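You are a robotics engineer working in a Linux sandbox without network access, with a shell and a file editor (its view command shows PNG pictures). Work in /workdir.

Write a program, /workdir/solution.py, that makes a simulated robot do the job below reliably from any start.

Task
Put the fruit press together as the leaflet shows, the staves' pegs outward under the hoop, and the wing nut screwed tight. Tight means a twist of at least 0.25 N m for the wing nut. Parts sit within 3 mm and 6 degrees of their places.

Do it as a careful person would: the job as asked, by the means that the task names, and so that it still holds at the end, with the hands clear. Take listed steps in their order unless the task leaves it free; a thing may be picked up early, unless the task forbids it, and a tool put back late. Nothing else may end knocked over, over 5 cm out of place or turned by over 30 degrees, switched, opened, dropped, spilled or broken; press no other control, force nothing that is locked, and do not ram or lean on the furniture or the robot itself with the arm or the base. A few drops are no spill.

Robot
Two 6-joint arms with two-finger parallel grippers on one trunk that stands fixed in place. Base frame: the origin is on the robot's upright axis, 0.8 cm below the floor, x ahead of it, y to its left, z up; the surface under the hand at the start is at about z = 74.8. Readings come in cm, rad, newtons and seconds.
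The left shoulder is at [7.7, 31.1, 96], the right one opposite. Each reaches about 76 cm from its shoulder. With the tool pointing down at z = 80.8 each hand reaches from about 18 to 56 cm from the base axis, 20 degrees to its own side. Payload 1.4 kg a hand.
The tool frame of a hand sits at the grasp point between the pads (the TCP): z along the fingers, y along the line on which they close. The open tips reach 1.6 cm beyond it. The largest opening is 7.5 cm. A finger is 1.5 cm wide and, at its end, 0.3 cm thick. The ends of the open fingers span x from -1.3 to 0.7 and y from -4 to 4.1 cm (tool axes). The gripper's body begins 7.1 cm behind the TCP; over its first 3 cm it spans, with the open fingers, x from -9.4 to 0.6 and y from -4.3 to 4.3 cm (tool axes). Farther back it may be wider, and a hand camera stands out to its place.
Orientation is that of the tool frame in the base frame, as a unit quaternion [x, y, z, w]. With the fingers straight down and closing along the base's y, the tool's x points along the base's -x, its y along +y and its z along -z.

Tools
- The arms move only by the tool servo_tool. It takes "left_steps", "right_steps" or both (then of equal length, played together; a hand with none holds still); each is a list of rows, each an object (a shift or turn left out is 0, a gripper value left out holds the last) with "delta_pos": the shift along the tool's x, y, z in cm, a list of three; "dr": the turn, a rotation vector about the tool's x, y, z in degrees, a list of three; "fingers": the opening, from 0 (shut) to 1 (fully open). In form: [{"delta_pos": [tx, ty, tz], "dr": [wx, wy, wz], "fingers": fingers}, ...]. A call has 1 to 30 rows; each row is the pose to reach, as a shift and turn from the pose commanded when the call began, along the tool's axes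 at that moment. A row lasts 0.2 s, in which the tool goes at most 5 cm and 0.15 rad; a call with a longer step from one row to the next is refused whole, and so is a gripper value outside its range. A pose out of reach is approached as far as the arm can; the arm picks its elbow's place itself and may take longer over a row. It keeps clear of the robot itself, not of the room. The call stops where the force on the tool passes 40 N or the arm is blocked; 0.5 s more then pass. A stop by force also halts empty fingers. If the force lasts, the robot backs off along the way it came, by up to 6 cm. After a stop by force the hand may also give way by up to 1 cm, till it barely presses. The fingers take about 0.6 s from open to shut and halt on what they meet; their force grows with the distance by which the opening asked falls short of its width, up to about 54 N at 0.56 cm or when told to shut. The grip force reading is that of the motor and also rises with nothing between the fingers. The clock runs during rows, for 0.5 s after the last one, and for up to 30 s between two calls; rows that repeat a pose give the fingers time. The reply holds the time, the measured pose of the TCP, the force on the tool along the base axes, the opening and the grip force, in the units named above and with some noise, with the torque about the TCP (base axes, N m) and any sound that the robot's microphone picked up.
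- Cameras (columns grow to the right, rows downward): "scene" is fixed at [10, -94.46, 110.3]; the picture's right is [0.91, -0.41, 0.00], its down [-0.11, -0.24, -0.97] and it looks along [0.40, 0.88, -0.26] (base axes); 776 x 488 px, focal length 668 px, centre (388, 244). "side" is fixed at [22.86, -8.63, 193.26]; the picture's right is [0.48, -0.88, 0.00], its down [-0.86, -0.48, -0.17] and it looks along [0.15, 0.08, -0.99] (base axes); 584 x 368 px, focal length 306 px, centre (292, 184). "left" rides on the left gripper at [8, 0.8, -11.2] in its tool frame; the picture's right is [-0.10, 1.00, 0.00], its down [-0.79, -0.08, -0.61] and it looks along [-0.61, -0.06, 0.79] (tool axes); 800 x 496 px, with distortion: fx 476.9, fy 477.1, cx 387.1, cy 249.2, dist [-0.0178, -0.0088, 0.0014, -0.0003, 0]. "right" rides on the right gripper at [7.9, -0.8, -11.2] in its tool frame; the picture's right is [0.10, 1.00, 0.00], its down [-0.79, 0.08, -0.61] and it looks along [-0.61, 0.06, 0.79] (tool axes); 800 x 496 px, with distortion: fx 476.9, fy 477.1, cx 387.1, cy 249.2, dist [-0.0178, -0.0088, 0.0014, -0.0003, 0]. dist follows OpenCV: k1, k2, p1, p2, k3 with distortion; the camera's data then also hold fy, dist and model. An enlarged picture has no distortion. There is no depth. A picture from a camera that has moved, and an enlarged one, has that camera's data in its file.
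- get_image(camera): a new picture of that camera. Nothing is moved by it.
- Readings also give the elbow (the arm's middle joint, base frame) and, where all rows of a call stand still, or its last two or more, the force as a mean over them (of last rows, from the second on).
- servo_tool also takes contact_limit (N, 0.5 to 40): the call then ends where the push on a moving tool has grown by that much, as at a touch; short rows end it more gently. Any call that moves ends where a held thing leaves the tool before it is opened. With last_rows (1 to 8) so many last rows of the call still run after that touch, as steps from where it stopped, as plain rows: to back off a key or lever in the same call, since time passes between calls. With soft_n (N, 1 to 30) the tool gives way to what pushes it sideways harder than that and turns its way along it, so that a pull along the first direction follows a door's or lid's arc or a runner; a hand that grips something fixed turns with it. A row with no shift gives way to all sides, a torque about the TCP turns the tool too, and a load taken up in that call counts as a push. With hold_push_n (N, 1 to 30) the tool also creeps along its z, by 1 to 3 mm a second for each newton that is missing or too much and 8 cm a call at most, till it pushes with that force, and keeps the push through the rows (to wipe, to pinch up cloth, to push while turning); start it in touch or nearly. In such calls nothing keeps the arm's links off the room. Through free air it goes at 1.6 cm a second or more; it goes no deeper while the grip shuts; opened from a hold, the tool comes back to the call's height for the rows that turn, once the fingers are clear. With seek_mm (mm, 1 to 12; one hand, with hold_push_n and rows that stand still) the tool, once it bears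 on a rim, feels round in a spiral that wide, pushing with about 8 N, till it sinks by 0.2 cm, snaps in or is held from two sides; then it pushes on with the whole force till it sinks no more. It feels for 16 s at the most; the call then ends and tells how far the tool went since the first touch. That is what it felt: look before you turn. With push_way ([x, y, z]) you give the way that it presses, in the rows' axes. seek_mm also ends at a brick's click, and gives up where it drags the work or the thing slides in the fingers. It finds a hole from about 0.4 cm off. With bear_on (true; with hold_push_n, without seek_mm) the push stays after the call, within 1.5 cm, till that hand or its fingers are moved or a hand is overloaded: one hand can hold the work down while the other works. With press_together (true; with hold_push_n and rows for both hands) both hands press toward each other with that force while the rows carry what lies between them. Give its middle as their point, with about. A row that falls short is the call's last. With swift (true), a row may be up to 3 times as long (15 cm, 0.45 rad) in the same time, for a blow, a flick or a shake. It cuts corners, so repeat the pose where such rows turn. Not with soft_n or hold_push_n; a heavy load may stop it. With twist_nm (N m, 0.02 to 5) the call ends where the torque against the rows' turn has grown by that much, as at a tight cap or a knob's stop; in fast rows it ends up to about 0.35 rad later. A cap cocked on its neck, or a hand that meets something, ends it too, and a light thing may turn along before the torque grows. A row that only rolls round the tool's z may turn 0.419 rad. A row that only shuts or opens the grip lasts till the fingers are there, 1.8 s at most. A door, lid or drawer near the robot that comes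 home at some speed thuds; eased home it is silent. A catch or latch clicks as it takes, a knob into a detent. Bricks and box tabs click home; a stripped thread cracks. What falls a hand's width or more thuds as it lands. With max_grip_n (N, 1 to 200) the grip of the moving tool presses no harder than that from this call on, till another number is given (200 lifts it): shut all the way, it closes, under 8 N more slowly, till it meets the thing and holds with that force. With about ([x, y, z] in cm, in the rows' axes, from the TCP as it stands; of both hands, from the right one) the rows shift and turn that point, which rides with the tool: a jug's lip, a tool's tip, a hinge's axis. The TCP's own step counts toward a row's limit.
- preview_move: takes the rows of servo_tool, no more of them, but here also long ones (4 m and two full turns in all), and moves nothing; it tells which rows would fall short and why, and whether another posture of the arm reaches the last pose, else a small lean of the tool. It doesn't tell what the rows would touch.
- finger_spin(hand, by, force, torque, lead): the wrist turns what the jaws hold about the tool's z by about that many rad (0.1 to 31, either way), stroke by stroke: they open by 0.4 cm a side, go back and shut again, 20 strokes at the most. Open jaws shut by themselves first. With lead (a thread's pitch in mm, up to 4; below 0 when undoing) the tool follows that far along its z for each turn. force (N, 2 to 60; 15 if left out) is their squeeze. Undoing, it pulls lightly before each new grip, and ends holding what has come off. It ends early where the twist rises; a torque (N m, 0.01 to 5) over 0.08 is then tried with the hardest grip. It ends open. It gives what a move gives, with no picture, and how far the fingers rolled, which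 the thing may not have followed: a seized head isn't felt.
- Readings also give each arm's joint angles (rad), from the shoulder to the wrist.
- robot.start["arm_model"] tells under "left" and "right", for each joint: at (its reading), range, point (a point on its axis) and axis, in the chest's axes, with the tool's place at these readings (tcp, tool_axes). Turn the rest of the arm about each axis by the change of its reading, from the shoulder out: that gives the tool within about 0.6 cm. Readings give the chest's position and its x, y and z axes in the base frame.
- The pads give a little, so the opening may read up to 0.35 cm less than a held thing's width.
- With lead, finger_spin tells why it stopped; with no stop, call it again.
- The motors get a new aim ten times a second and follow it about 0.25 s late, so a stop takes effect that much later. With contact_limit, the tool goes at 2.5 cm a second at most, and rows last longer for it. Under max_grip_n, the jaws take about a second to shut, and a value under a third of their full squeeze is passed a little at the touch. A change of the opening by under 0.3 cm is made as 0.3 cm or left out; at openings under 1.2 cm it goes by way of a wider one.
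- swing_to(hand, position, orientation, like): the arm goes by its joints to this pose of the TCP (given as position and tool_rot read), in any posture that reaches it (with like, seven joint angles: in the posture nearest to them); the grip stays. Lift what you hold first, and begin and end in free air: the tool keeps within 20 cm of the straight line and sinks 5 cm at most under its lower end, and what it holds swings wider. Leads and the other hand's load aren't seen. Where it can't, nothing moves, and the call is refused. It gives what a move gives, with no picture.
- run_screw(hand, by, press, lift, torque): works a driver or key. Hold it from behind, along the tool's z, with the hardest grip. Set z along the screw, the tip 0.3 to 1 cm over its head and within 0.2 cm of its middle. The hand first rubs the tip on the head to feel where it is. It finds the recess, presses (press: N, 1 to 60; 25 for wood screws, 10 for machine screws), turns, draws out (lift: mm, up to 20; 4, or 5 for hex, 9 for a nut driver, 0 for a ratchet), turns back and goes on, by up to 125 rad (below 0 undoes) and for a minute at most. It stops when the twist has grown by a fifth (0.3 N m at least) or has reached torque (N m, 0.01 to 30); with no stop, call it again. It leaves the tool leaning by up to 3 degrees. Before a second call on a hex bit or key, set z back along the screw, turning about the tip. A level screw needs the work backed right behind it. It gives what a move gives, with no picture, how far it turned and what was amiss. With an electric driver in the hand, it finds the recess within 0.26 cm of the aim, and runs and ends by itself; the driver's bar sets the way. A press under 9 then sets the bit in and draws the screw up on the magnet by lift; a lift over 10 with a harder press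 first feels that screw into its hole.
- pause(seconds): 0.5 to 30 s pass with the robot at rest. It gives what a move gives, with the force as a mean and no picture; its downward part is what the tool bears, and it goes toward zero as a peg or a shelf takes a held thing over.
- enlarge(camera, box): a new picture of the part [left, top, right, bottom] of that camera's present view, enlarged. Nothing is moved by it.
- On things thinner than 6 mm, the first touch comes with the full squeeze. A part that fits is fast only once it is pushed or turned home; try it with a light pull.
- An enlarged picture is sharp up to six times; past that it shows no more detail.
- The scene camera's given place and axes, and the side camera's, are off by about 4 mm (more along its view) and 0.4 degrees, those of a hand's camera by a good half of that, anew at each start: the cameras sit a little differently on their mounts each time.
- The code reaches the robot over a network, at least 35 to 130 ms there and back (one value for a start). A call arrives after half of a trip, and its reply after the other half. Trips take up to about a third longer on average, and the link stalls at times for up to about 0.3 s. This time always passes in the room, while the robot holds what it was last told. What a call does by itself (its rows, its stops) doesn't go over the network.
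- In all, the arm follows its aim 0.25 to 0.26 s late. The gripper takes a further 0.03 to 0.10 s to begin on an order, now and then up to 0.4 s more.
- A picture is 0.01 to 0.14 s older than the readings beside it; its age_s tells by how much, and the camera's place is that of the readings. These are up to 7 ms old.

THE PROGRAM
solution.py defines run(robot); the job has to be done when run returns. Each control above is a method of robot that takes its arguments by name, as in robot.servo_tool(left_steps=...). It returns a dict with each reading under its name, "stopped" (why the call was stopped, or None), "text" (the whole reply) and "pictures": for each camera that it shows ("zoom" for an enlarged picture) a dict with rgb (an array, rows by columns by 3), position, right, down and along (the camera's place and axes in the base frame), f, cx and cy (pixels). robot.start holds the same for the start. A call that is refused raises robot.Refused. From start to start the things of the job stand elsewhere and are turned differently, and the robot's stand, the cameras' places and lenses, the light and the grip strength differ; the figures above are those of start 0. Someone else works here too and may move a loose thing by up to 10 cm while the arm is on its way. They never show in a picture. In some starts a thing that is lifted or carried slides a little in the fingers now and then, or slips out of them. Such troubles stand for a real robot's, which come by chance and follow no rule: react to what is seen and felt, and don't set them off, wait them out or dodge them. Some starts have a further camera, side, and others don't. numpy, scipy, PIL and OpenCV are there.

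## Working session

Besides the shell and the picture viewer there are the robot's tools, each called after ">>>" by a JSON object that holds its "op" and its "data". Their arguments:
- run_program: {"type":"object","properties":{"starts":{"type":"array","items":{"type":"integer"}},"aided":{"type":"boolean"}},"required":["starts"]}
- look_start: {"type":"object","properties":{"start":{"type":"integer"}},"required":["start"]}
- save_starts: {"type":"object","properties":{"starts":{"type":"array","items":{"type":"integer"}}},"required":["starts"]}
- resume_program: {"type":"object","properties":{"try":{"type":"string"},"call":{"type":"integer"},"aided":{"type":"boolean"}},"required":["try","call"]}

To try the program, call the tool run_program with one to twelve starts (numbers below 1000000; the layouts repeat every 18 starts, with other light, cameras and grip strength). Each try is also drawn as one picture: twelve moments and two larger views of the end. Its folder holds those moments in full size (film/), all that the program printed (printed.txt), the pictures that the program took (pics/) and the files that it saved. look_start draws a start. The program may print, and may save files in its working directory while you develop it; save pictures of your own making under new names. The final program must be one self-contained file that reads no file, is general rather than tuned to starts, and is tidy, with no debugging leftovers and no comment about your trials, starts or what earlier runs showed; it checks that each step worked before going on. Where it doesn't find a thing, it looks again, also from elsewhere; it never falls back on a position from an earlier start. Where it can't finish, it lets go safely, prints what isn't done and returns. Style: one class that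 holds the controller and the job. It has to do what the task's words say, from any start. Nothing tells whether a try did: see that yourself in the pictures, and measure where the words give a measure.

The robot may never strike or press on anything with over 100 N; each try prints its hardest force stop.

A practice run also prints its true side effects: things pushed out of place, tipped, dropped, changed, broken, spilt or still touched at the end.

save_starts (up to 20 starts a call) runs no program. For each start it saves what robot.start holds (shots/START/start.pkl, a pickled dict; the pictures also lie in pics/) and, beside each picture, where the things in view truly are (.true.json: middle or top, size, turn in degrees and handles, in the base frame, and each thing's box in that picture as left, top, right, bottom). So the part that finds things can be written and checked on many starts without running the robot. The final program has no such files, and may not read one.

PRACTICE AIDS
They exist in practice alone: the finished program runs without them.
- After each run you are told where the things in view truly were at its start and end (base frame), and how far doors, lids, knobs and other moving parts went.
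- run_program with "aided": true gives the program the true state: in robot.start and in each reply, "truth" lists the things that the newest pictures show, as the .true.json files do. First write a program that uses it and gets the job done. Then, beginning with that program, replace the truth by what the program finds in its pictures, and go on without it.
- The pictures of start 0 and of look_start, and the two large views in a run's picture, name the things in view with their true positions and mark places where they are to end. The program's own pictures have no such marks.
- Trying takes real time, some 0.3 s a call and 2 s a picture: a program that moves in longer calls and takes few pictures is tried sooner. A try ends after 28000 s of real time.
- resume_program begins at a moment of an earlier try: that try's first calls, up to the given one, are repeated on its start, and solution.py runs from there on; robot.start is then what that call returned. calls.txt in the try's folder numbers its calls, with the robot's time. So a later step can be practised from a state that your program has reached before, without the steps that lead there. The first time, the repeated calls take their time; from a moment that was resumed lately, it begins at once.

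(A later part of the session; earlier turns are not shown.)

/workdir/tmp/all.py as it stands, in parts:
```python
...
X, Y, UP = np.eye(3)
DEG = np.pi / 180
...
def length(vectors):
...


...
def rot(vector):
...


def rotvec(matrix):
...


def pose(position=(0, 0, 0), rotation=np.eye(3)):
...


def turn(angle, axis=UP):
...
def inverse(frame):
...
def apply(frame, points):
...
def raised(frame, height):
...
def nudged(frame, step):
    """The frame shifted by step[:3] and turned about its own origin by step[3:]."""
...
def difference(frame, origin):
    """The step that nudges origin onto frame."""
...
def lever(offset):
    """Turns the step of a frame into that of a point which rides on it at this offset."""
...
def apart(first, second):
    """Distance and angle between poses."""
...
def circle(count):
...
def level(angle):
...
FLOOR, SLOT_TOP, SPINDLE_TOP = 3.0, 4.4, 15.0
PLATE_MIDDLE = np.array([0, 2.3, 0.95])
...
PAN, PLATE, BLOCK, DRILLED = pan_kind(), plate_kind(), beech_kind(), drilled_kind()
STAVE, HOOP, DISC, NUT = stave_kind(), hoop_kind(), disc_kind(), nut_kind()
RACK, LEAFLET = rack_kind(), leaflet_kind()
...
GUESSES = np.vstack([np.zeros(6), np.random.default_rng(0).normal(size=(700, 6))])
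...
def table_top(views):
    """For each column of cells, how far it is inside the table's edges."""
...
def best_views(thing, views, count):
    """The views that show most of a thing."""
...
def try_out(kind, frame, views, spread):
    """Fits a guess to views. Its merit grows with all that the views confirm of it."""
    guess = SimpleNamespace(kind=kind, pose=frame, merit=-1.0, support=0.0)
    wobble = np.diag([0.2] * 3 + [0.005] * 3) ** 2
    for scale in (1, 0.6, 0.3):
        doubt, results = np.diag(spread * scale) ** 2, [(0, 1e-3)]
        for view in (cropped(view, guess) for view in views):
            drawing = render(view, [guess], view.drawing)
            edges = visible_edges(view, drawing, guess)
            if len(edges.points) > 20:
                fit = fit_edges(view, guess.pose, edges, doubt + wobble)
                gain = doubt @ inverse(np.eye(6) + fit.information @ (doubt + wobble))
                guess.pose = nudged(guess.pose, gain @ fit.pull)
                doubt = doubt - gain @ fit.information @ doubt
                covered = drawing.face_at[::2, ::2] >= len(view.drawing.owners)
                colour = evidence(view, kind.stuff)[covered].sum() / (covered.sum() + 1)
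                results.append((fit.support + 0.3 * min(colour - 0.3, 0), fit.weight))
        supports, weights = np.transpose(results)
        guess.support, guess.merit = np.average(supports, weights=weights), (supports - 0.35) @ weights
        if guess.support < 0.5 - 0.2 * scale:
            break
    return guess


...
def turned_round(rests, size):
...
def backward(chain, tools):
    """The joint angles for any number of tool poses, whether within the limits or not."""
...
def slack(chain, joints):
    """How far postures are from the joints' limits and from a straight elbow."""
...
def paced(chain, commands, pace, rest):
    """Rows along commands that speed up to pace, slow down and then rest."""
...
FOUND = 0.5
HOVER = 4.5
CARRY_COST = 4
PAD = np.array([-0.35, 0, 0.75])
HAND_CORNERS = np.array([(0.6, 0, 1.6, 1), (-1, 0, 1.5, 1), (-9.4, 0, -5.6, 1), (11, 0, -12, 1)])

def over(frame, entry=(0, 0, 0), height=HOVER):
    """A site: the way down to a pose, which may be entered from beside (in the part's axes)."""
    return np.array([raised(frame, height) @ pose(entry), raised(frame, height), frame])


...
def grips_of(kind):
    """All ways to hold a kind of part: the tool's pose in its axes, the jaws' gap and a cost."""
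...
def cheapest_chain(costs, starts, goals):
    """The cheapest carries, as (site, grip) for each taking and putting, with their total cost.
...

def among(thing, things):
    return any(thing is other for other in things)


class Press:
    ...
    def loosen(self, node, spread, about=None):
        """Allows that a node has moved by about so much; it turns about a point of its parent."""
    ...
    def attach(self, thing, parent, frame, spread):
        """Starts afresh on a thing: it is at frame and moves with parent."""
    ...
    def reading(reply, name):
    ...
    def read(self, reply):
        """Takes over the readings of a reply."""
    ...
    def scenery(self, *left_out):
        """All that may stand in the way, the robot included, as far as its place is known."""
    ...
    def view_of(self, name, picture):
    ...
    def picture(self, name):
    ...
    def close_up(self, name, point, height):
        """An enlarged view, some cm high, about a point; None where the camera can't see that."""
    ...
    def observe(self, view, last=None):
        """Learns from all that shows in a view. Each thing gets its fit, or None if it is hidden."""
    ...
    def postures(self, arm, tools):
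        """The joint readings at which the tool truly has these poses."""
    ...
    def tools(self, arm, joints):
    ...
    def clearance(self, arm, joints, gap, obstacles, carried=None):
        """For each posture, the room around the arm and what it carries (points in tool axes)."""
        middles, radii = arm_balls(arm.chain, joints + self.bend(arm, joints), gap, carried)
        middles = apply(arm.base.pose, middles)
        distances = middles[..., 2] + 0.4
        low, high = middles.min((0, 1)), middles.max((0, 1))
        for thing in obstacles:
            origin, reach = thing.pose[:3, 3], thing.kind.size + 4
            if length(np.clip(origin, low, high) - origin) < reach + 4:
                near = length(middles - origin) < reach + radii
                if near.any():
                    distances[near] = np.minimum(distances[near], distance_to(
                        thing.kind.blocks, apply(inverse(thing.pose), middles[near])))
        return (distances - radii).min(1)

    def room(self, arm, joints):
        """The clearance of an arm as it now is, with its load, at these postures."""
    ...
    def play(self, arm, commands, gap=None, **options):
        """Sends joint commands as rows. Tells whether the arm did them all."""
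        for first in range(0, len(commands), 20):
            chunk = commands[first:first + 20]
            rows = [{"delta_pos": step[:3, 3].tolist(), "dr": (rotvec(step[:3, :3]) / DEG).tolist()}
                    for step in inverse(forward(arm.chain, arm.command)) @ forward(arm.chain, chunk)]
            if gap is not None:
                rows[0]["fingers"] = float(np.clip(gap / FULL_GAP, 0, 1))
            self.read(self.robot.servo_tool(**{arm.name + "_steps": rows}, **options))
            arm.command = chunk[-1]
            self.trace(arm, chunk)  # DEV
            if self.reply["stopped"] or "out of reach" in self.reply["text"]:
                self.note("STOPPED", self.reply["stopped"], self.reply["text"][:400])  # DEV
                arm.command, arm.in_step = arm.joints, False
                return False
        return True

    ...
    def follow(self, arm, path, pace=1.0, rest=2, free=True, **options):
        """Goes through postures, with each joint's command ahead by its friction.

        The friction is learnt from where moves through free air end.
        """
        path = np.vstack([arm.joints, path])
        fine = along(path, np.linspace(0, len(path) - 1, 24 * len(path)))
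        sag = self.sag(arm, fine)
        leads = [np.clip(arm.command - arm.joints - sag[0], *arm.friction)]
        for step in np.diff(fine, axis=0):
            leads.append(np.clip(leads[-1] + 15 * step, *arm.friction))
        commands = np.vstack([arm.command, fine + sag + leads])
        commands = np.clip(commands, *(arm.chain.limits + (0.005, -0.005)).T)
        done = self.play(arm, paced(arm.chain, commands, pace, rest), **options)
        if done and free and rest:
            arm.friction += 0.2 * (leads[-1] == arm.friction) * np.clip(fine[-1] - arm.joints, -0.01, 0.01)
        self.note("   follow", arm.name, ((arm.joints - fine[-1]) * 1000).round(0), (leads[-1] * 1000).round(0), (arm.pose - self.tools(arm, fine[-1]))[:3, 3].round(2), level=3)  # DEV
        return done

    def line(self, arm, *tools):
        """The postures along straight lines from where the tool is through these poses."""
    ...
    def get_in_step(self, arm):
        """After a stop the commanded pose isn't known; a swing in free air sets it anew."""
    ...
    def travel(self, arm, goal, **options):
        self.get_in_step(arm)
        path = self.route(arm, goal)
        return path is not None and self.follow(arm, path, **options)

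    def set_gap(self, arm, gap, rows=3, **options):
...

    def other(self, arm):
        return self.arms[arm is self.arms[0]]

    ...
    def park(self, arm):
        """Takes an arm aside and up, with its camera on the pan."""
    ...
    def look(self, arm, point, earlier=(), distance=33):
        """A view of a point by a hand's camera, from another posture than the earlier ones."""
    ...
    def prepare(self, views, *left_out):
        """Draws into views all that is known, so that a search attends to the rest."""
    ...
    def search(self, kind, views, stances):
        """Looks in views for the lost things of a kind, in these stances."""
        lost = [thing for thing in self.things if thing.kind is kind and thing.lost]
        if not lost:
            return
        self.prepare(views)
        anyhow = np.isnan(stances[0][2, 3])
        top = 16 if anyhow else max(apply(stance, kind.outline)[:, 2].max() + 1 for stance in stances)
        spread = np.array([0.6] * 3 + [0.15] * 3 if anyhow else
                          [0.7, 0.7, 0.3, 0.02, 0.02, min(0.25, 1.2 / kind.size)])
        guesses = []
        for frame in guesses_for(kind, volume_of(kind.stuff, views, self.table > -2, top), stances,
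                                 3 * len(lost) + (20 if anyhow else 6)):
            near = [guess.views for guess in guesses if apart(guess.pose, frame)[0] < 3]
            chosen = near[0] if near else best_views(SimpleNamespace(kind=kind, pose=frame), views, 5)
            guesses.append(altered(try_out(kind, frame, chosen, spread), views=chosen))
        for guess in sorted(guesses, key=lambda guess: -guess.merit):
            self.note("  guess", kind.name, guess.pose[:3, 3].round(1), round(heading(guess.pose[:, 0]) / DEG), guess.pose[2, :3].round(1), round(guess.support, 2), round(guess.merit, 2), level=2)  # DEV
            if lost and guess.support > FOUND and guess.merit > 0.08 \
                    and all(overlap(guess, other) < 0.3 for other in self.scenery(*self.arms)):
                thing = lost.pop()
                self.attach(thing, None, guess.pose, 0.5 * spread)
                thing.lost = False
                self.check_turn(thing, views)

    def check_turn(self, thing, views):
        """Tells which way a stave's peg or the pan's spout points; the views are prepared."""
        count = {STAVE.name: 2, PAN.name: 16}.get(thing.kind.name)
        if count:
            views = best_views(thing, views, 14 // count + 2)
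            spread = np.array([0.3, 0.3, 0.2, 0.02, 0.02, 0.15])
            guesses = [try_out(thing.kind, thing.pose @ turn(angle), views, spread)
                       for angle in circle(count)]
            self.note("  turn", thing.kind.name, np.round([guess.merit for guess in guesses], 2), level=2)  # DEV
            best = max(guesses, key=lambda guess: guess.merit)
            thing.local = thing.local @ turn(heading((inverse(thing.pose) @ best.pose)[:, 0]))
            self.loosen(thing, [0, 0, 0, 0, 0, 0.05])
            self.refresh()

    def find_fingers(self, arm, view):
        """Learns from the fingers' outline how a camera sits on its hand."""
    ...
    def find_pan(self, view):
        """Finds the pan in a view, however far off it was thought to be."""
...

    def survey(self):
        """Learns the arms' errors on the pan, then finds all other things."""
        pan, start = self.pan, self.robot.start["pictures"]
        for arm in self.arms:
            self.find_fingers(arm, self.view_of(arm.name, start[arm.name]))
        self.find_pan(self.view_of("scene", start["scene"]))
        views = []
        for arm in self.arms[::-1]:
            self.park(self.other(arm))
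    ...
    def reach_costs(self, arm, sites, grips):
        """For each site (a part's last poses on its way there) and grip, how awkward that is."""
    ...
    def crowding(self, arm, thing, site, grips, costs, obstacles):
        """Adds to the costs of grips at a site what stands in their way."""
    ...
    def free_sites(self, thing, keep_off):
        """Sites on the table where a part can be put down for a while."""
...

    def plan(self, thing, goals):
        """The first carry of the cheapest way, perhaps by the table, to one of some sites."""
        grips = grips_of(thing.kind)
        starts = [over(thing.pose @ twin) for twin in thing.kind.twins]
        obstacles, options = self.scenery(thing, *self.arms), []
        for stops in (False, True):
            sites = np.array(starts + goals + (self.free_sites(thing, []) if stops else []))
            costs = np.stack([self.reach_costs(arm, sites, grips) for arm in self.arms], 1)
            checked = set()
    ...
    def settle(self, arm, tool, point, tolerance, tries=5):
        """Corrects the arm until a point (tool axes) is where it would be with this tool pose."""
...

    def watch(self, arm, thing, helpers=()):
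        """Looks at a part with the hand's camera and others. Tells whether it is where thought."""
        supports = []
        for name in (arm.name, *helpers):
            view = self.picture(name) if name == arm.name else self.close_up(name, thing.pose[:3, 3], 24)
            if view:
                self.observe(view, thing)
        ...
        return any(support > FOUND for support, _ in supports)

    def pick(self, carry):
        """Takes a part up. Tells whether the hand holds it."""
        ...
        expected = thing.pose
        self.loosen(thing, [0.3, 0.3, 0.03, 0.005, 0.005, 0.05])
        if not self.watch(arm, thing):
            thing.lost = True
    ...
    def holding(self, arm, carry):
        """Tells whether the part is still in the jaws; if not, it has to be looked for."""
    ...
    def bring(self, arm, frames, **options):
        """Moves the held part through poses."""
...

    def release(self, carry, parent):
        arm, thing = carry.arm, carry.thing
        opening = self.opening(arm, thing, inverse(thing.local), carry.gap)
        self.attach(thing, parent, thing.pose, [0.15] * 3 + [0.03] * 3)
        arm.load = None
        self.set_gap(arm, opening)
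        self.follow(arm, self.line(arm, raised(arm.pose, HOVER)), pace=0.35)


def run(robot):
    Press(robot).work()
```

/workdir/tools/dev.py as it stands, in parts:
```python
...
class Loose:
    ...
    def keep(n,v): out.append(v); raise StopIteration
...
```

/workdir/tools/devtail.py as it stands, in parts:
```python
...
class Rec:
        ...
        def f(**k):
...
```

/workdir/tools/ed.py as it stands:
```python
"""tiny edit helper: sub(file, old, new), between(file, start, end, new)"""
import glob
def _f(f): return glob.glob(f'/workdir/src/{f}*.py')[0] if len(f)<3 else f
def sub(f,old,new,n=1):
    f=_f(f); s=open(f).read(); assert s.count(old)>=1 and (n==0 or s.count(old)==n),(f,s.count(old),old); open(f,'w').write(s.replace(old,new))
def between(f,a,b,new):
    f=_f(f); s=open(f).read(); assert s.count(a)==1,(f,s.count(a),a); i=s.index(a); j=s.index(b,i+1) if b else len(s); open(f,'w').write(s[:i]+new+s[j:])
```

```bash
cd /workdir && cat > tmp/e.py <<'E'
from ed import *
# own shoulder as an obstacle for the camera
sub('g','''        distances = middles[..., 2] + 0.4
''','''        distances = middles[..., 2] + 0.4
        shoulder = length(middles[:, -2:] - apply(arm.base.pose, arm.chain.points[1])) - 5.2
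        distances[:, -2:] = np.minimum(distances[:, -2:], shoulder)
''')
sub('g','''                arm.command, arm.in_step = arm.joints, False
''','''                lead = np.clip(arm.command - arm.joints, *arm.friction)
                arm.command, arm.in_step = arm.joints + lead * (not self.reply["stopped"]), False
''')
sub('g','''        path = np.vstack([arm.joints, path])
''','''        self.get_in_step(arm)
        path = np.vstack([arm.joints, path])
''')
sub('g','''    def other(self, arm):''','''    def relax(self, arm):
        """Takes the strain off an arm, so that it doesn't spring when it lets go."""
        self.play(arm, paced(arm.chain, np.array([arm.command, arm.joints]), 0.5, 0))

    def other(self, arm):''')
sub('d','''        doubt, results = np.diag(spread * scale) ** 2, [(0, 1e-3)]''','''        doubt, results = spread @ spread.T * scale ** 2, [(0, 1e-3)]''')
sub('h','try_out(kind, frame, chosen, spread)','try_out(kind, frame, chosen, np.diag(spread))')
sub('h','spread = np.array([0.3, 0.3, 0.2, 0.02, 0.02, 0.15])','spread = np.diag([0.3, 0.3, 0.2, 0.02, 0.02, 0.15])')
between('i','    def plan(self, thing, goals):',None,'''    def plan(self, thing, goals, stops):
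        """The first carry of the cheapest way to one of the goals, perhaps by some stops."""
        grips = grips_of(thing.kind)
        starts = [over(thing.pose @ twin) for twin in thing.kind.twins]
        obstacles, sites = self.scenery(thing, *self.arms), np.array(starts + goals + stops)
        costs = np.stack([self.reach_costs(arm, sites, grips) for arm in self.arms], 1)
        for hand, arm in enumerate(self.arms):
            far = apart(np.array(goals)[:, -1], arm.base.pose)[0]
            if np.ptp(far) < 13:
                costs[len(starts):len(starts + goals), hand] += 0.5 * (far.max() - far)[:, None]
        checked = set()
        while len(checked) < 80:
            total, steps = cheapest_chain(costs.reshape(len(sites), -1), len(starts), len(goals))
            steps = [(site, *divmod(choice, len(grips.gaps))) for site, choice in steps]
            unchecked = {step[:2] for step in steps} - checked
            if not unchecked:
                break
            for site, hand in unchecked:
                costs[site, hand] = self.crowding(self.arms[hand], thing, sites[site], grips,
                                                  costs[site, hand], obstacles)
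            checked |= unchecked
        if unchecked or not steps:
            return SimpleNamespace(cost=np.inf)
        (start, hand, grip), (end, _, _) = steps[:2]
        text = [(self.arms[h].name[0], sites[s][-1][:2, 3].round(0).tolist(), round(np.arccos(-(sites[s][-1] @ grips.tools[g])[2, 2].clip(-1, 1)) / DEG), float(grips.gaps[g])) for s, h, g in steps]  # DEV
        return SimpleNamespace(arm=self.arms[hand], thing=thing, twin=thing.kind.twins[start],
                               text=text,  # DEV
                               grip=grips.tools[grip], gap=grips.gaps[grip], site=sites[end],
                               goal=end - len(starts) if len(steps) == 2 else None, cost=total)

    def best_carry(self, things, goals):
        """The carry that best gets one of some parts toward one of the goals."""
        carries = [self.plan(thing, goals, []) for thing in things]
        for thing in things:
            if min(carry.cost for carry in carries) > 2.5 * CARRY_COST:
                carries.append(self.plan(thing, goals, self.free_sites(thing, [])))
        carry = min(carries, key=lambda carry: carry.cost)
        if np.isinf(carry.cost):
            raise Stuck(f"no hand can get the {things[0].kind.name} to its place")
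        self.note("plan", carry.thing.kind.name, round(carry.cost, 1), carry.text, level=0)  # DEV
        return carry
''')
sub('e','''def among(thing, things):''','''class Stuck(Exception):
    """The job can't go on."""


def among(thing, things):''')
sub('e','''def over(frame''','''def seats_for(kind, frames, depth, entry=(0, 0, 0)):
    """Places in the pan. A part goes down so deep into its seat and comes from entry's side."""
    return [SimpleNamespace(kind=kind, local=frame, depth=depth, entry=entry) for frame in frames]


def round_spindle(count, position):
    return [turn(angle) @ pose(position) for angle in circle(count)]


LEAFLET_STEPS = [
    seats_for(PLATE, round_spindle(2, PLATE_MIDDLE + FLOOR * UP), 1.4, (0, 2.5, 1)),
    seats_for(BLOCK, round_spindle(2, (1.9, 0, 6.4)), 2.2, (2, 0, 1)),
    seats_for(DRILLED, [pose(10.2 * UP)], 6.6),
    seats_for(STAVE, round_spindle(8, (0, -5.84, 8)), 1.4, (0, -2.5, 1)),
    seats_for(HOOP, [pose(10.88 * UP)], 2.9),
    seats_for(DISC, round_spindle(12, 12.6 * UP), 3.0)]


def over(frame''')
between('j','    def watch(self, arm','    def pick(','''    def watch(self, arm, thing, spread, helpers=False):
        """Looks at a part that may have moved by about so much. Tells whether it was seen."""
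        about = PAD if thing is arm.load else None
        self.loosen(thing, spread, about)
        names = [self.other(arm).name, "scene"] * helpers
        views = [self.picture(arm.name)] + [self.close_up(name, thing.pose[:3, 3], 24) for name in names]
        views, fits = [view for view in views if view], []
        for view in views:
            self.observe(view, thing)
            fits += [thing.fit] * bool(thing.fit)
        self.note("  watch", thing.kind.name, np.round([(f.support, f.weight) for f in fits], 2).tolist(), level=2)  # DEV
        support = sum(fit.support * fit.weight for fit in fits) / sum([1e-3] + [fit.weight for fit in fits])
        return support > 0.62 or self.refit(thing, views, 4 * np.array(spread), about, support)

    def refit(self, thing, views, spread, about, support):
        """Tries whether a thing that fits badly stands somewhat otherwise than thought."""
        shifts = np.diag(spread) if about is None else lever(thing.local[:3, 3] - about) * spread
        shifts = thing.slopes[:, thing.slot] @ shifts
        self.prepare(views, thing)
        best = max((try_out(thing.kind, nudged(thing.pose, shifts @ step), views, 0.6 * shifts)
                    for step in GUESSES[:12]), key=lambda guess: guess.merit)
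        self.note("  refit", thing.kind.name, round(support, 2), round(best.support, 2), (difference(best.pose, thing.pose) * [1, 1, 1, 57, 57, 57]).round(1), level=0)  # DEV
        if best.support > max(FOUND, support + 0.05):
            self.attach(thing, thing.parent, best.pose, 0.25 * spread)
            for view in views:
                self.observe(view, thing)
        return max(support, best.support) > FOUND

''')
sub('j','''        self.loosen(thing, [0.3, 0.3, 0.03, 0.005, 0.005, 0.05])
        if not self.watch(arm, thing):''','''        if not self.watch(arm, thing, SHIFT):''')
sub('e','''PAD = np.array''','''SHIFT = np.array([0.3, 0.3, 0.03, 0.005, 0.005, 0.05])
SLIDE = np.array([0.2, 0.02, 0.2, 0.003, 0.05, 0.003])
DROP = np.array([0.15, 0.15, 0.2, 0.03, 0.03, 0.03])
PAD = np.array''')
between('j','    def release(',None,'''    def release(self, carry, parent):
        """Lets go, draws back and looks how the part stands."""
        arm, thing = carry.arm, carry.thing
        self.relax(arm)
        opening = self.opening(arm, thing, inverse(thing.local), carry.gap)
        self.attach(thing, parent, thing.pose, DROP / 2)
        arm.load = None
        self.set_gap(arm, opening)
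        self.follow(arm, self.line(arm, raised(arm.pose, HOVER)), pace=0.35)
        thing.lost = not self.watch(arm, thing, DROP, parent is not None)

    def fetch(self, carry):
        """Picks a part and brings it over its site. Tells whether it is there, in the hand."""
        arm, thing = carry.arm, carry.thing
        if not self.pick(carry):
            return False
        before = thing.local  # DEV
        self.watch(arm, thing, SLIDE)
        if not self.travel(arm, self.postures(arm, carry.site[0] @ inverse(thing.local))):
            raise Stuck(f"there is no free way for the {thing.kind.name}")
        if not self.holding(arm, carry):
            return False
        self.watch(arm, thing, SLIDE)
        self.note("  in hand", (difference(thing.local, before) * [1, 1, 1, 57, 57, 57]).round(2))  # DEV
        return True

    def put_down(self, carry):
        arm, goal = carry.arm, carry.site[-1]
        self.bring(arm, np.array([raised(goal, 0.8)]), pace=0.35, rest=0)
        self.bring(arm, np.array([raised(goal, -0.3)]), pace=0.15, free=False)
        self.release(carry, None)

    def offset(self, thing, seat):
        """The step from a seat to the part, taken the way round in which it is nearest."""
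        frames = inverse(self.pan.pose @ seat.local) @ thing.pose @ thing.kind.twins
        return difference(frames[apart(frames, np.eye(4))[1].argmin()], np.eye(4))

    def insert(self, carry, seat):
        """Lowers the held part into its seat, anew where it lands on a rim. Tells if it is in."""
        arm, thing = carry.arm, carry.thing
        aim = np.zeros(3)

        def at(height):
            return self.pan.pose @ seat.local @ pose(aim + height * UP)

        self.bring(arm, np.array([carry.site[1], at(seat.depth + 0.6)]), pace=0.3)
        for attempt in range(12):
            if not self.holding(arm, carry):
                return False
            self.watch(arm, thing, SLIDE / 2, helpers=True)
            if attempt:
                self.bring(arm, np.array([at(seat.depth + 0.9)]), pace=0.3)
            tip = apply(thing.local, -UP * thing.kind.rests[0][2, 3])
            self.settle(arm, at(seat.depth + 0.4) @ inverse(thing.local), tip, 0.08, 4)
            hover = self.offset(thing, seat)  # DEV
            self.bring(arm, np.array([at(seat.depth - 0.9)]), pace=0.12, free=False)
            miss = self.offset(thing, seat)[:3]
            self.note("  try", attempt, "aim", aim[:2].round(2), "hover", hover[:3].round(2), "->", (self.offset(thing, seat) * [1, 1, 1, 57, 57, 57]).round(2), self.reply[arm.name + "_contact_force"])  # DEV
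            if miss[2] < seat.depth - 0.4:
                aim = np.zeros(3)
                self.bring(arm, np.array([at(-0.35)]), pace=0.2, free=False)
                self.note("  down", (self.offset(thing, seat) * [1, 1, 1, 57, 57, 57]).round(2), self.reply[arm.name + "_contact_force"])  # DEV
                if self.offset(thing, seat)[2] < 0.3:
                    return True
            aim = (0.4 * (aim - miss) + 0.015 * attempt * self.chance.normal(size=3)) * (1, 1, 0)
        return False
''')
E
./py tmp/e.py && cat > src/k_job.py <<'E'

    # ------------------------------------------------------------ the steps

    def sits(self, thing, seat):
        step = self.offset(thing, seat)
        return not thing.lost and length(step[:3]) < 0.24 and length(step[3:]) < 4.5 * DEG

    def of_kind(self, kind):
        return [thing for thing in self.things if thing.kind is kind]

    def site_of(self, seat, pan):
        lowest = seat.local[2, 3] - seat.kind.rests[0][2, 3]
        height = seat.depth if any(seat.entry) else SPINDLE_TOP - lowest + 0.4
        return over(pan @ seat.local, seat.entry, height + 1.2)

    def install(self, seats):
        """Gets all parts of a kind into their seats."""
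        kind = seats[0].kind
        parts = self.of_kind(kind)
        for _ in range(8 + 4 * len(parts)):
            loose = [part for part in parts if not any(self.sits(part, seat) for seat in seats)]
            free = [seat for seat in seats if not any(self.sits(part, seat) for part in parts)]
            if not loose:
                return
            if any(part.lost for part in loose):
                self.find_again(kind)
                continue
            astray = [part for part in loose if length((part.pose - self.pan.pose)[:2, 3]) < 10]
            carry = self.best_carry(astray or loose, [self.site_of(seat, self.pan.pose) for seat in free])
            if not self.fetch(carry):
                continue
            if carry.goal is None:
                self.put_down(carry)
                continue
            self.keep("over " + kind.name, (carry, free[carry.goal]))  # DEV
            if self.insert(carry, free[carry.goal]):
                self.release(carry, self.pan)
                self.note("  LEFT", kind.name, (self.offset(carry.thing, free[carry.goal]) * [1, 1, 1, 57, 57, 57]).round(2), level=0)  # DEV
            elif carry.arm.load:
                break
        raise Stuck(f"a {kind.name} isn't in its place")

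    def work(self):
        self.survey()
        for seats in LEAFLET_STEPS:
            self.keep("before " + seats[0].kind.name)  # DEV
            self.install(seats)
        self.keep("before nut")  # DEV
E
cat > tmp/e.py <<'E'
from ed import *
between('h','    def survey(self):',None,'''    def circle_round(self, arm, point, count):
        """Views of a point from several postures, one after the other."""
        self.park(self.other(arm))
        earlier = []
        for _ in range(count):
            yield self.look(arm, point, earlier)
            earlier.append(arm.joints)

    def sweep(self, arm):
        """Views of an arm's half of the table, one after the other."""
        self.park(self.other(arm))
        for ahead, aside in ((-14, 12), (-12, 30), (-8, 46), (8, 46), (4, 28), (22, 36), (20, 14)):
            wander = self.chance.uniform(-2, 2, 3)
            yield self.look(arm, self.middle + (ahead, -arm.side * aside, 2) + wander, [arm.joints])

    def from_outside(self, points):
        """Views of points by the cameras that stand in the room."""
        for name in sorted(self.cameras.keys() - {arm.name for arm in self.arms}):
            yield from filter(None, (self.close_up(name, point, 32) for point in points))

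    def observed(self, views):
        result = []
        for view in views:
            self.observe(view)
            result.append(view)
        return result

    def review(self, views):
        """Goes over views again, for the sake of the things that were found in them."""
        now = self.reply
        for view in views:
            self.read(view.reply)
            self.observe(view)
        self.read(now)

    def overview(self):
        for arm in self.arms:
            self.park(arm)
        return self.observed(self.from_outside([self.middle + (0, y, 4) for y in (0, -32, 32)]))

    def survey(self):
        """Learns the arms' errors on the pan, then finds all other things."""
        pan, start = self.pan, self.robot.start["pictures"]
        for arm in self.arms:
            self.find_fingers(arm, self.view_of(arm.name, start[arm.name]))
        self.find_pan(self.view_of("scene", start["scene"]))
        views = []
        for arm in self.arms[::-1]:
            for view in self.circle_round(arm, apply(pan.pose, UP * 4), 5):
                self.find_fingers(arm, view)
                self.find_pan(view)
                if not views:
                    self.prepare([view], pan)
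                    self.check_turn(pan, [view])
                views.append(view)
            self.middle = pan.pose[:3, 3]
            views += self.observed(self.sweep(arm))
        views += self.overview()
        self.prepare(views, pan)
        self.check_turn(pan, views)
        self.prepare(views)
        self.table = table_top(views)
        self.keep("survey", views)  # DEV
        for kind in (RACK, LEAFLET, STAVE, DRILLED, BLOCK, PLATE, HOOP, DISC, NUT):
            self.search(kind, views, turned_round(kind.rests[:1], kind.size))
        self.review(views)

    def nearer_arm(self, frame):
        return min(self.arms, key=lambda arm: apart(arm.base.pose, frame)[0])

    def find_again(self, kind):
        """Looks for a lost part around its last place, then from elsewhere and all over."""
        thing = [thing for thing in self.of_kind(kind) if thing.lost][-1]
        arm, point, views = self.nearer_arm(thing.pose), thing.pose[:3, 3] * (1, 1, 0.3), []
        self.note("LOOK FOR", kind.name, point.round(), level=0)  # DEV
        tours = [self.circle_round(arm, point, 3), self.circle_round(self.other(arm), point, 2)]
        for tour in tours * bool(point.any()) + [self.sweep(arm), self.sweep(self.other(arm))]:
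            views += self.observed(tour) + self.observed(self.from_outside([point]))
            for stances in (kind.rests[:1], kind.rests[1:]):
                self.search(kind, views, turned_round(stances, kind.size))
            if not thing.lost:
                self.review(best_views(thing, views, 4))
                self.note("  found", thing.pose[:3, 3].round(1), thing.pose[2, :3].round(2), level=0)  # DEV
                return
        raise Stuck(f"a {kind.name} can't be found")
''')
sub('h','views = best_views(thing, views, 14 // count + 2)','views = best_views(thing, views, 8 // count + 5)')
E
./py tmp/e.py && ./build
```

```text
1859 lines
```

>>> {"op": "run_program", "data": {"starts": [10,6]}}

```text
start 10: the program crashed; ended at 558 s after 373 calls; force stops 0; side effects: none; picture: runs/013_start10/film.png
truly, at the start (base frame, cm): press pan middle [34.2, -2.6, 81.0], turned -177.0 degrees; oak stave middle [28.2, 44.9, 78.5], turned 176.0 degrees; oak stave middle [45.2, 44.3, 78.5], turned 104.0 degrees; oak stave middle [47.4, 5.9, 78.5], turned -52.0 degrees; oak stave middle [24.1, 24.8, 78.5], turned 8.0 degrees; oak stave middle [37.5, 49.9, 78.5], turned 98.0 degrees; oak stave middle [60.2, 7.3, 78.5], turned -53.0 degrees; oak stave middle [25.1, 37.5, 78.5], turned 72.0 degrees; oak stave middle [21.2, 30.1, 78.5], turned -128.0 degrees; steel hoop middle [50.9, 22.8, 74.3], turned -102.0 degrees; half plate middle [33.8, -28.8, 75.3], turned -33.0 degrees; beech block middle [54.9, -15.3, 75.5], turned -20.0 degrees; half plate middle [33.5, -42.5, 75.3], turned -40.0 degrees; beech block middle [54.5, -5.8, 75.5], turned -53.0 degrees; drilled block middle [41.0, -18.5, 75.3], turned 19.0 degrees; iron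 disc middle [52.6, -30.8, 74.1], turned -91.0 degrees
truly, at the end (base frame, cm): press pan middle [34.2, -2.6, 81.0], turned -177.0 degrees; oak stave middle [40.6, -3.5, 81.5], turned 93.0 degrees; oak stave middle [33.9, 2.4, 81.5], turned -177.0 degrees; oak stave middle [47.4, 5.9, 78.5], turned -52.0 degrees; oak stave middle [24.1, 24.8, 78.5], turned 8.0 degrees; oak stave middle [37.5, 49.9, 78.5], turned 98.0 degrees; oak stave middle [60.2, 7.3, 78.5], turned -53.0 degrees; oak stave middle [25.1, 37.5, 78.5], turned 72.0 degrees; oak stave middle [38.5, 0.8, 81.5], turned 138.0 degrees; steel hoop middle [50.9, 22.8, 74.3], turned -102.0 degrees; half plate middle [34.2, -1.4, 78.3], turned 3.0 degrees; beech block middle [36.2, -3.8, 79.9], turned 3.0 degrees; half plate middle [34.4, -6.3, 78.3], turned -177.0 degrees; beech block middle [32.4, -4.1, 79.9], turned 3.0 degrees; drilled block middle [34.3, -4.0, 83.7], turned 3.0 degrees; iron disc middle [52.6, -30.8, 74.1], turned -91.0 degrees
n stave 8.9 [('l', [23.0, 25.0], 20, 1.0), ('l', [34.0, -10.0], 20, 1.0)]
[510|335|145] plan stave 8.9 [('l', [23.0, 25.0], 20, 1.0), ('l', [34.0, -10.0], 20, 1.0)]
[513|337|145] plan stave 8.9 [('l', [23.0, 25.0], 20, 1.0), ('l', [34.0, -10.0], 20, 1.0)]
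[515|339|145] plan stave 8.9 [('l', [23.0, 25.0], 20, 1.0), ('l', [34.0, -10.0], 20, 1.0)]
[518|341|145] plan stave 8.9 [('l', [23.0, 25.0], 20, 1.0), ('l', [34.0, -10.0], 20, 1.0)]
[520|343|145] plan stave 8.9 [('l', [23.0, 25.0], 20, 1.0), ('l', [34.0, -10.0], 20, 1.0)]
[523|345|145] plan stave 8.9 [('l', [23.0, 25.0], 20, 1.0), ('l', [34.0, -10.0], 20, 1.0)]
[525|347|145] plan stave 8.9 [('l', [23.0, 25.0], 20, 1.0), ('l', [34.0, -10.0], 20, 1.0)]
[528|349|145] plan stave 8.9 [('l', [23.0, 25.0], 20, 1.0), ('l', [34.0, -10.0], 20, 1.0)]
[530|351|145] plan stave 8.9 [('l', [23.0, 25.0], 20, 1.0), ('l', [34.0, -10.0], 20, 1.0)]
[533|353|145] plan stave 8.9 [('l', [23.0, 25.0], 20, 1.0), ('l', [34.0, -10.0], 20, 1.0)]
[535|355|145] plan stave 8.9 [('l', [23.0, 25.0], 20, 1.0), ('l', [34.0, -10.0], 20, 1.0)]
[537|357|145] plan stave 8.9 [('l', [23.0, 25.0], 20, 1.0), ('l', [34.0, -10.0], 20, 1.0)]
[540|359|145] plan stave 8.9 [('l', [23.0, 25.0], 20, 1.0), ('l', [34.0, -10.0], 20, 1.0)]
[542|361|145] plan stave 8.9 [('l', [23.0, 25.0], 20, 1.0), ('l', [34.0, -10.0], 20, 1.0)]
[545|363|145] plan stave 8.9 [('l', [23.0, 25.0], 20, 1.0), ('l', [34.0, -10.0], 20, 1.0)]
[547|365|145] plan stave 8.9 [('l', [23.0, 25.0], 20, 1.0), ('l', [34.0, -10.0], 20, 1.0)]
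[550|367|145] plan stave 8.9 [('l', [23.0, 25.0], 20, 1.0), ('l', [34.0, -10.0], 20, 1.0)]
[552|369|145] plan stave 8.9 [('l', [23.0, 25.0], 20, 1.0), ('l', [34.0, -10.0], 20, 1.0)]
[555|371|145] plan stave 8.9 [('l', [23.0, 25.0], 20, 1.0), ('l', [34.0, -10.0], 20, 1.0)]
[557|373|145] END real 565 cpu 78
Traceback (most recent call last):
  File "solution.py", line 1836, in run
    try: (experiment if 'experiment' in globals() else Press.work)(P)
         ~~~~~~~~~~~~~~~~~~~~~~~~~~~~~~~~~~~~~~~~~~~~~~~~~~~~~~~~~^^^
  File "solution.py", line 1785, in work
    self.install(seats)
    ~~~~~~~~~~~~^^^^^^^
  File "solution.py", line 1779, in install
    raise Stuck(f"a {kind.name} isn't in its place")
<run_path>.Stuck: a stave isn't in its place

start 6: the program crashed; ended at 163 s after 86 calls; force stops 0; side effects: none; picture: runs/013_start6/film.png
truly, at the start (base frame, cm): press pan middle [35.0, -1.5, 80.6], turned -17.0 degrees; oak stave middle [24.1, 22.1, 78.1], turned 81.0 degrees; oak stave middle [38.3, 46.0, 78.1], turned -40.0 degrees; oak stave middle [57.5, 4.0, 78.1], turned -78.0 degrees; oak stave middle [27.3, 32.5, 78.1], turned -51.0 degrees; oak stave middle [53.6, 20.1, 78.1], turned 132.0 degrees; oak stave middle [52.1, 11.2, 78.1], turned 118.0 degrees; oak stave middle [60.0, 14.9, 78.1], turned 46.0 degrees; oak stave middle [45.8, 18.7, 78.1], turned -130.0 degrees; steel hoop middle [56.6, 37.8, 73.9], turned -99.0 degrees; half plate middle [56.1, -7.0, 74.9], turned 39.0 degrees; beech block middle [31.7, -19.3, 75.1], turned 59.0 degrees; half plate middle [33.5, -35.5, 74.9], turned -61.0 degrees; beech block middle [51.3, -17.9, 75.1], turned -130.0 degrees; drilled block middle [47.0, -42.5, 74.9], turned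 -33.0 degrees; iron disc middle [60.3, -18.8, 73.7], turned 169.0 degrees
truly, at the end (base frame, cm): press pan middle [35.0, -1.5, 80.6], turned -17.0 degrees; oak stave middle [24.1, 22.1, 78.1], turned 81.0 degrees; oak stave middle [38.3, 46.0, 78.1], turned -40.0 degrees; oak stave middle [57.5, 4.0, 78.1], turned -78.0 degrees; oak stave middle [27.3, 32.5, 78.1], turned -51.0 degrees; oak stave middle [53.6, 20.1, 78.1], turned 132.0 degrees; oak stave middle [52.1, 11.2, 78.1], turned 118.0 degrees; oak stave middle [60.0, 14.9, 78.1], turned 46.0 degrees; oak stave middle [45.8, 18.7, 78.1], turned -130.0 degrees; steel hoop middle [56.6, 37.8, 73.9], turned -99.0 degrees; half plate middle [56.1, -7.0, 74.9], turned 39.0 degrees; beech block middle [31.7, -19.3, 75.1], turned 59.0 degrees; half plate middle [36.1, 2.2, 77.9], turned -18.0 degrees; beech block middle [51.3, -17.9, 75.1], turned -130.0 degrees; drilled block middle [47.0, -42.5, 74.9], turned -33.0 degrees; iron disc middle [60.3, -18.8, 73.7], turned 169.0 degrees
[100|59|61] plan half plate 6.5 [('r', [33.0, -35.0], 0, 1.4), ('r', [36.0, 2.0], 0, 1.4)]
[162|86|70]   LEFT half plate [-0.03  0.06 -0.04  0.4   0.01 -0.15]
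[162|86|70] END real 149 cpu 31
Traceback (most recent call last):
  File "solution.py", line 1836, in run
    try: (experiment if 'experiment' in globals() else Press.work)(P)
         ~~~~~~~~~~~~~~~~~~~~~~~~~~~~~~~~~~~~~~~~~~~~~~~~~~~~~~~~~^^^
  File "solution.py", line 1785, in work
    self.install(seats)
    ~~~~~~~~~~~~^^^^^^^
  File "solution.py", line 1767, in install
    carry = self.best_carry(astray or loose, [self.site_of(seat, self.pan.pose) for seat in free])
  File "solution.py", line 1582, in best_carry
    raise Stuck(f"no hand can get the {things[0].kind.name} to its place")
<run_path>.Stuck: no hand can get the half plate to its place
```

```bash
cd /workdir && grep -v "follow\|route\|guess\|settle\|fingers\|watch\|gripped\|turn st" runs/013_start10/log.txt | head -75 | cut -c1-190; grep -B1 -A7 "^\[510|335" runs/013_start10/log.txt | cut -c1-150| head -12;  grep -v "follow\|route\|guess\|settle\|fingers\|watch\|gripped\|turn st" runs/013_start6/log.txt | cut -c1-190
```

```text
[0|0|0]   turn pan [0.17 0.13 0.18 0.13 0.16 0.13 0.16 0.13 0.17 0.14 0.17 0.13 0.16 0.12 0.17 0.13]
[6|3|2]   turn pan [0.25 0.07 0.23 0.05 0.24 0.06 0.23 0.07 0.23 0.05 0.23 0.06 0.22 0.05 0.23 0.05]
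[6|3|3]   turn pan [0.24 0.07 0.22 0.07 0.23 0.05 0.23 0.05 0.23 0.05 0.23 0.04 0.22 0.04 0.22 0.05]
[108|60|32]   turn pan [1.14 0.31 1.03 0.36 1.05 0.33 1.06 0.28 1.07 0.29 1.05 0.27 1.04 0.27 1.05 0.36]
[108|60|62] CHECKPOINT before half plate 60
[108|60|62] plan half plate 6.6 [('r', [33.0, -29.0], 1, 1.4), ('r', [33.0, -2.0], 0, 1.4)]
[149|71|65]   in hand [-0.32  0.    0.26  0.05 -3.99  0.11]
[149|71|65] CHECKPOINT over half plate 71
[161|80|68]   try 0 aim [0. 0.] hover [ 0.03 -0.11  1.58] -> [-0.01  0.17  0.8  -0.12 -0.09  0.14] [0.1, 0.4, 2.0]
[163|81|68]   down [ 0.1   0.04 -0.1   0.14 -0.01 -0.12] [-0.7, 0.0, 1.9]
[167|87|71]   LEFT half plate [ 0.13 -0.03 -0.03  0.62 -0.12 -0.15]
[167|87|71] plan half plate 9.1 [('r', [32.0, -43.0], 40, 1.4), ('r', [34.0, -6.0], 40, 1.4)]
[186|97|74]   in hand [-0.08  0.   -0.04  0.26 -1.47 -0.04]
[186|97|74] CHECKPOINT over half plate 97
[196|105|77]   try 0 aim [0. 0.] hover [ 0.03 -0.02  1.77] -> [-0.06  0.03  0.51  0.05 -0.04 -0.16] [0.1, -1.4, 2.0]
[198|106|77]   down [-0.02 -0.07 -0.11 -0.21  0.03  0.25] [-0.9, -2.3, 4.7]
[202|112|80]   LEFT half plate [-0.   -0.05 -0.03 -0.18  0.02  0.07]
[202|112|80] CHECKPOINT before beech block 112
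[202|112|80] plan beech block 10.1 [('r', [54.0, -16.0], 1, 2.2), ('r', [41.0, -30.0], 0, 2.2), ('r', [41.0, -30.0], 0, 2.2), ('r', [35.0, -4.0], 0, 2.2)]
[227|124|83]   in hand [ 0.09  0.   -0.14 -0.35  1.38 -0.19]
[235|130|84] plan beech block 6.0 [('r', [41.0, -30.0], 1, 2.2), ('r', [35.0, -4.0], 0, 2.2)]
[247|138|87]   in hand [-0.25 -0.02  0.19  0.56 -0.5   0.17]
[247|138|87] CHECKPOINT over beech block 138
[253|143|90]   try 0 aim [0. 0.] hover [-0.03  0.01  2.56] -> [ 0.13  0.1   1.58  0.04 -0.21 -0.26] [-0.2, 0.0, 2.2]
[255|144|90]   down [-0.05  0.04 -0.1   0.25  0.12 -0.19] [0.0, -0.8, 3.2]
[259|150|93]   LEFT beech block [-0.02 -0.01 -0.04  0.36 -0.03 -0.38]
[259|150|93] plan beech block 10.2 [('r', [54.0, -6.0], 10, 2.2), ('r', [41.0, -30.0], 10, 2.2), ('r', [41.0, -30.0], 0, 2.2), ('r', [32.0, -4.0], 0, 2.2)]
[278|161|96]   in hand [-0.12 -0.03  0.02  0.23  0.3   0.12]
[286|167|97] plan beech block 6.0 [('r', [41.0, -30.0], 1, 2.2), ('r', [32.0, -4.0], 0, 2.2)]
[302|177|100]   in hand [-0.31 -0.01 -0.04  0.24 -0.1   0.19]
[302|177|100] CHECKPOINT over beech block 177
[313|186|103]   try 0 aim [0. 0.] hover [0.05 0.14 2.52] -> [-0.03 -0.07  1.35  0.1   0.13  0.01] [0.1, -0.2, 2.2]
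[315|187|103]   down [ 0.01  0.08 -0.02  0.15 -0.28 -0.18] [1.2, 0.8, 3.6]
[319|193|106]   LEFT beech block [ 0.02  0.15 -0.04 -0.4   0.2  -0.04]
[319|193|106] CHECKPOINT before drilled block 193
[319|193|106] plan drilled block 4.4 [('r', [40.0, -19.0], 0, 3.4), ('r', [33.0, -4.0], 0, 3.4)]
[333|201|109]   in hand [-0.01 -0.    0.08 -0.42 -0.07  0.22]
[333|201|109] CHECKPOINT over drilled block 201
[344|210|112]   try 0 aim [0. 0.] hover [-0.16  0.02  7.13] -> [ 0.04 -0.    5.68 -0.13 -0.14 -0.08] [0.4, 0.0, 0.9]
[347|211|112]   down [ 0.05  0.02 -0.05  0.19 -0.15 -0.06] [1.8, -0.5, 3.0]
[352|217|115]   LEFT drilled block [ 0.05  0.09 -0.02 -0.44  0.1  -0.29]
[352|217|115] CHECKPOINT before stave 217
[352|217|115] plan stave 6.7 [('l', [21.0, 30.0], 10, 1.0), ('l', [37.0, 0.0], 10, 1.0)]
[362|221|116] STOPPED None t: 362.0
left_position: [20.63, 29.2, 83.7]
left_tool_rot: [-0.411, 0.909, 0.039, 0.055]
left_contact_force: [-0.2, 1.1, 2.5]
left_moment: [-0.06, 0.1, 0.03]
left_width: 3.36
left_grasp_force: 0.0
left_joint angles: [-0.031, -0.295, 0.0, 2.655, 0.71, 1.684, 0.813]
left_elbow: [0.3, 29.8, 121.31]
left hand out of reach, approached as far as the arm can: row 5 (row 5: the arm would meet the robot's 
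[373|229|118]   in hand [-0.04  0.01  0.26 -0.16 -0.06 -0.2 ]
[373|229|118] CHECKPOINT over stave 229
[385|238|121]   try 0 aim [0. 0.] hover [-0.01  0.07  1.82] -> [-0.02 -0.23  0.65 -0.25  0.13 -0.14] [0.5, -0.4, 2.7]
[386|239|121]   down [ 0.01  0.06  0.01 -0.11  0.06 -0.26] [0.9, -0.2, 4.8]
[391|245|124]   LEFT stave [-0.01 -0.    0.03  0.04 -0.06 -0.24]
[391|245|124] plan stave 7.0 [('l', [28.0, 44.0], 20, 1.0), ('l', [39.0, -4.0], 20, 1.0)]
[409|255|127]   in hand [-0.11  0.01  0.01 -0.12 -0.15  0.04]
[409|255|127] CHECKPOINT over stave 255
[421|264|130]   try 0 aim [0. 0.] hover [ 0.15 -0.07  1.53] -> [-0.04  0.04  0.61 -0.01  0.42  0.36] [1.8, 0.6, 3.5]
[423|265|130]   down [ 0.03 -0.01  0.03 -0.22  0.1   0.15] [1.3, 0.0, 3.2]
[428|271|133]   LEFT stave [-0.02 -0.04  0.03  0.1   0.41  0.1 ]
[428|271|133] plan stave 8.7 [('l', [44.0, 44.0], 10, 1.0), ('l', [33.0, 2.0], 10, 1.0)]
[443|279|136]   in hand [ 0.1  -0.02  0.07  0.36 -0.08  0.26]
[443|279|136] CHECKPOINT over stave 279
[451|286|139]   try 0 aim [0. 0.] hover [ 0.02 -0.02  1.85] -> [ 0.11 -0.1   1.4   0.04  0.13  0.01] [2.1, -1.6, 9.1]
[459|293|142]   try 1 aim [-0.04  0.04] hover [-0.07  0.05  1.84] -> [-0.01  0.03  0.59 -0.06 -0.03 -0.03] [-0.2, -0.2, 2.4]
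[460|294|142]   down [ 0.04 -0.    0.06 -0.06 -0.03 -0.04] [0.4, -0.1, 4.9]
[465|300|145]   LEFT stave [ 0.   -0.04  0.03  0.05 -0.3   0.22]
[465|300|145] plan stave 8.9 [('l', [23.0, 25.0], 20, 1.0), ('l', [34.0, -10.0], 20, 1.0)]
[468|301|145] STOPPED None t: 468.9
left_position: [24.24, 24.11, 88.01]
left_tool_rot: [-0.046, 0.985, 0.003, 0.163]
[509|334|145]    route None 0.0 0.53 [1.6 0.5]
[510|335|145] STOPPED None t: 510.6
left_position: [24.56, 23.99, 88.45]
left_tool_rot: [-0.045, 0.983, -0.003, 0.178]
left_contact_force: [1.7, -1.8, 0.8]
left_moment: [-0.01, 0.04, 0.03]
left_width: 7.49
left_grasp_force: 0.1
left_joint angles: [0.33, -0.417, 0.0, 2.534, 0.688, 1.695, 0.4]
--
left hand out of reach, approached as far as the arm can: row 2 (row 2: the arm would meet the robot
[510|335|145]    follow left [ 31.   7. -54.  18.   0.  27.] [ -6. -29.  14. -21.  16. -11.] [ 1.01 -1.06  1.32]
[0|0|0]   turn pan [0.22 0.14 0.19 0.12 0.19 0.12 0.2  0.14 0.2  0.13 0.19 0.13 0.19 0.13 0.19 0.14]
[6|3|2]   turn pan [0.24 0.06 0.23 0.09 0.23 0.03 0.23 0.08 0.23 0.06 0.23 0.05 0.24 0.08 0.24 0.05]
[100|59|31]   turn pan [1.14 0.29 1.04 0.26 1.04 0.3  1.05 0.45 1.07 0.31 1.07 0.66 1.06 0.29 1.05 0.43]
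[100|59|61] CHECKPOINT before half plate 59
[100|59|61] plan half plate 6.5 [('r', [33.0, -35.0], 0, 1.4), ('r', [36.0, 2.0], 0, 1.4)]
[143|70|64]   in hand [-0.01 -0.02 -0.1   0.18 -0.28 -0.16]
[143|70|64] CHECKPOINT over half plate 70
[155|79|67]   try 0 aim [0. 0.] hover [-0.15 -0.05  1.42] -> [ 0.05 -0.01  0.77 -0.01 -0.04 -0.05] [0.0, 1.2, 0.8]
[157|80|67]   down [-0.19  0.21  0.16  0.25 -0.07  0.02] [0.1, 0.3, 1.6]
[162|86|70]   LEFT half plate [-0.03  0.06 -0.04  0.4   0.01 -0.15]
[162|86|70] END real 149 cpu 31
```

```bash
cd /workdir && cat > exp/x3.py <<'E'
import re
def experiment(P):
    out=[]; rng=np.random.default_rng(1)
    for arm in P.arms:
        now=P.reading(P.reply,arm.name)
        while sum(o[0]==arm.name for o in out)<160:
            h=rng.uniform(-.6,.6); z=rng.uniform(84,96); R=rot(UP*h)@rot([rng.uniform(-.6,.6),rng.uniform(-.7,.4),0])@rot(UP*rng.uniform(-1.9,1.9))@rot(Y*np.pi)
            T=lambda r:pose(np.array([6,-arm.side*30,z])+r*level(h),R)
            Ts=np.array([T(32)]+[T(r) for r in np.arange(24,9.9,-.5)])
            q=backward(arm.chain,inverse(P.chest)@Ts); ok=np.cumprod(slack(arm.chain,q)>.02).astype(bool)
            if ok.sum()<6: continue
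            Ts=Ts[ok]
            rows=[{"delta_pos": s[:3, 3].tolist(), "dr": (rotvec(s[:3, :3]) / DEG).tolist()} for s in inverse(now)@Ts]
            t=P.robot.preview_move(**{arm.name+'_steps':rows})['text']
            m=re.search(r'\(row (\d+): ([^;]*);',t)
            out.append((arm.name,q[ok],int(m[1])-1 if m else None,m[2] if m else ''))
    pickle.dump(out,open('probe.pkl','wb'))
E
./build exp/x3.py
```

```text
1876 lines
```

>>> {"op": "run_program", "data": {"starts": [10]}}

```text
start 10: the program ran to its end; ended at 16 s after 320 calls; force stops 0; side effects: none; picture: runs/014_start10/film.png
truly, at the start (base frame, cm): press pan middle [34.2, -2.6, 81.0], turned -177.0 degrees; oak stave middle [28.2, 44.9, 78.5], turned 176.0 degrees; oak stave middle [45.2, 44.3, 78.5], turned 104.0 degrees; oak stave middle [47.4, 5.9, 78.5], turned -52.0 degrees; oak stave middle [24.1, 24.8, 78.5], turned 8.0 degrees; oak stave middle [37.5, 49.9, 78.5], turned 98.0 degrees; oak stave middle [60.2, 7.3, 78.5], turned -53.0 degrees; oak stave middle [25.1, 37.5, 78.5], turned 72.0 degrees; oak stave middle [21.2, 30.1, 78.5], turned -128.0 degrees; steel hoop middle [50.9, 22.8, 74.3], turned -102.0 degrees; half plate middle [33.8, -28.8, 75.3], turned -33.0 degrees; beech block middle [54.9, -15.3, 75.5], turned -20.0 degrees; half plate middle [33.5, -42.5, 75.3], turned -40.0 degrees; beech block middle [54.5, -5.8, 75.5], turned -53.0 degrees; drilled block middle [41.0, -18.5, 75.3], turned 19.0 degrees; iron disc middle [52.6, -30.8, 74.1], turned -91.0 degrees
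truly, at the end (base frame, cm): press pan middle [34.2, -2.6, 81.0], turned -177.0 degrees; oak stave middle [28.2, 44.9, 78.5], turned 176.0 degrees; oak stave middle [45.2, 44.3, 78.5], turned 104.0 degrees; oak stave middle [47.4, 5.9, 78.5], turned -52.0 degrees; oak stave middle [24.1, 24.8, 78.5], turned 8.0 degrees; oak stave middle [37.5, 49.9, 78.5], turned 98.0 degrees; oak stave middle [60.2, 7.3, 78.5], turned -53.0 degrees; oak stave middle [25.1, 37.5, 78.5], turned 72.0 degrees; oak stave middle [21.2, 30.1, 78.5], turned -128.0 degrees; steel hoop middle [50.9, 22.8, 74.3], turned -102.0 degrees; half plate middle [33.8, -28.8, 75.3], turned -33.0 degrees; beech block middle [54.9, -15.3, 75.5], turned -20.0 degrees; half plate middle [33.5, -42.5, 75.3], turned -40.0 degrees; beech block middle [54.5, -5.8, 75.5], turned -53.0 degrees; drilled block middle [41.0, -18.5, 75.3], turned 19.0 degrees; iron disc middle [52.6, -30.8, 74.1], turned -91.0 degrees
[0|320|0] END real 41 cpu 1
```

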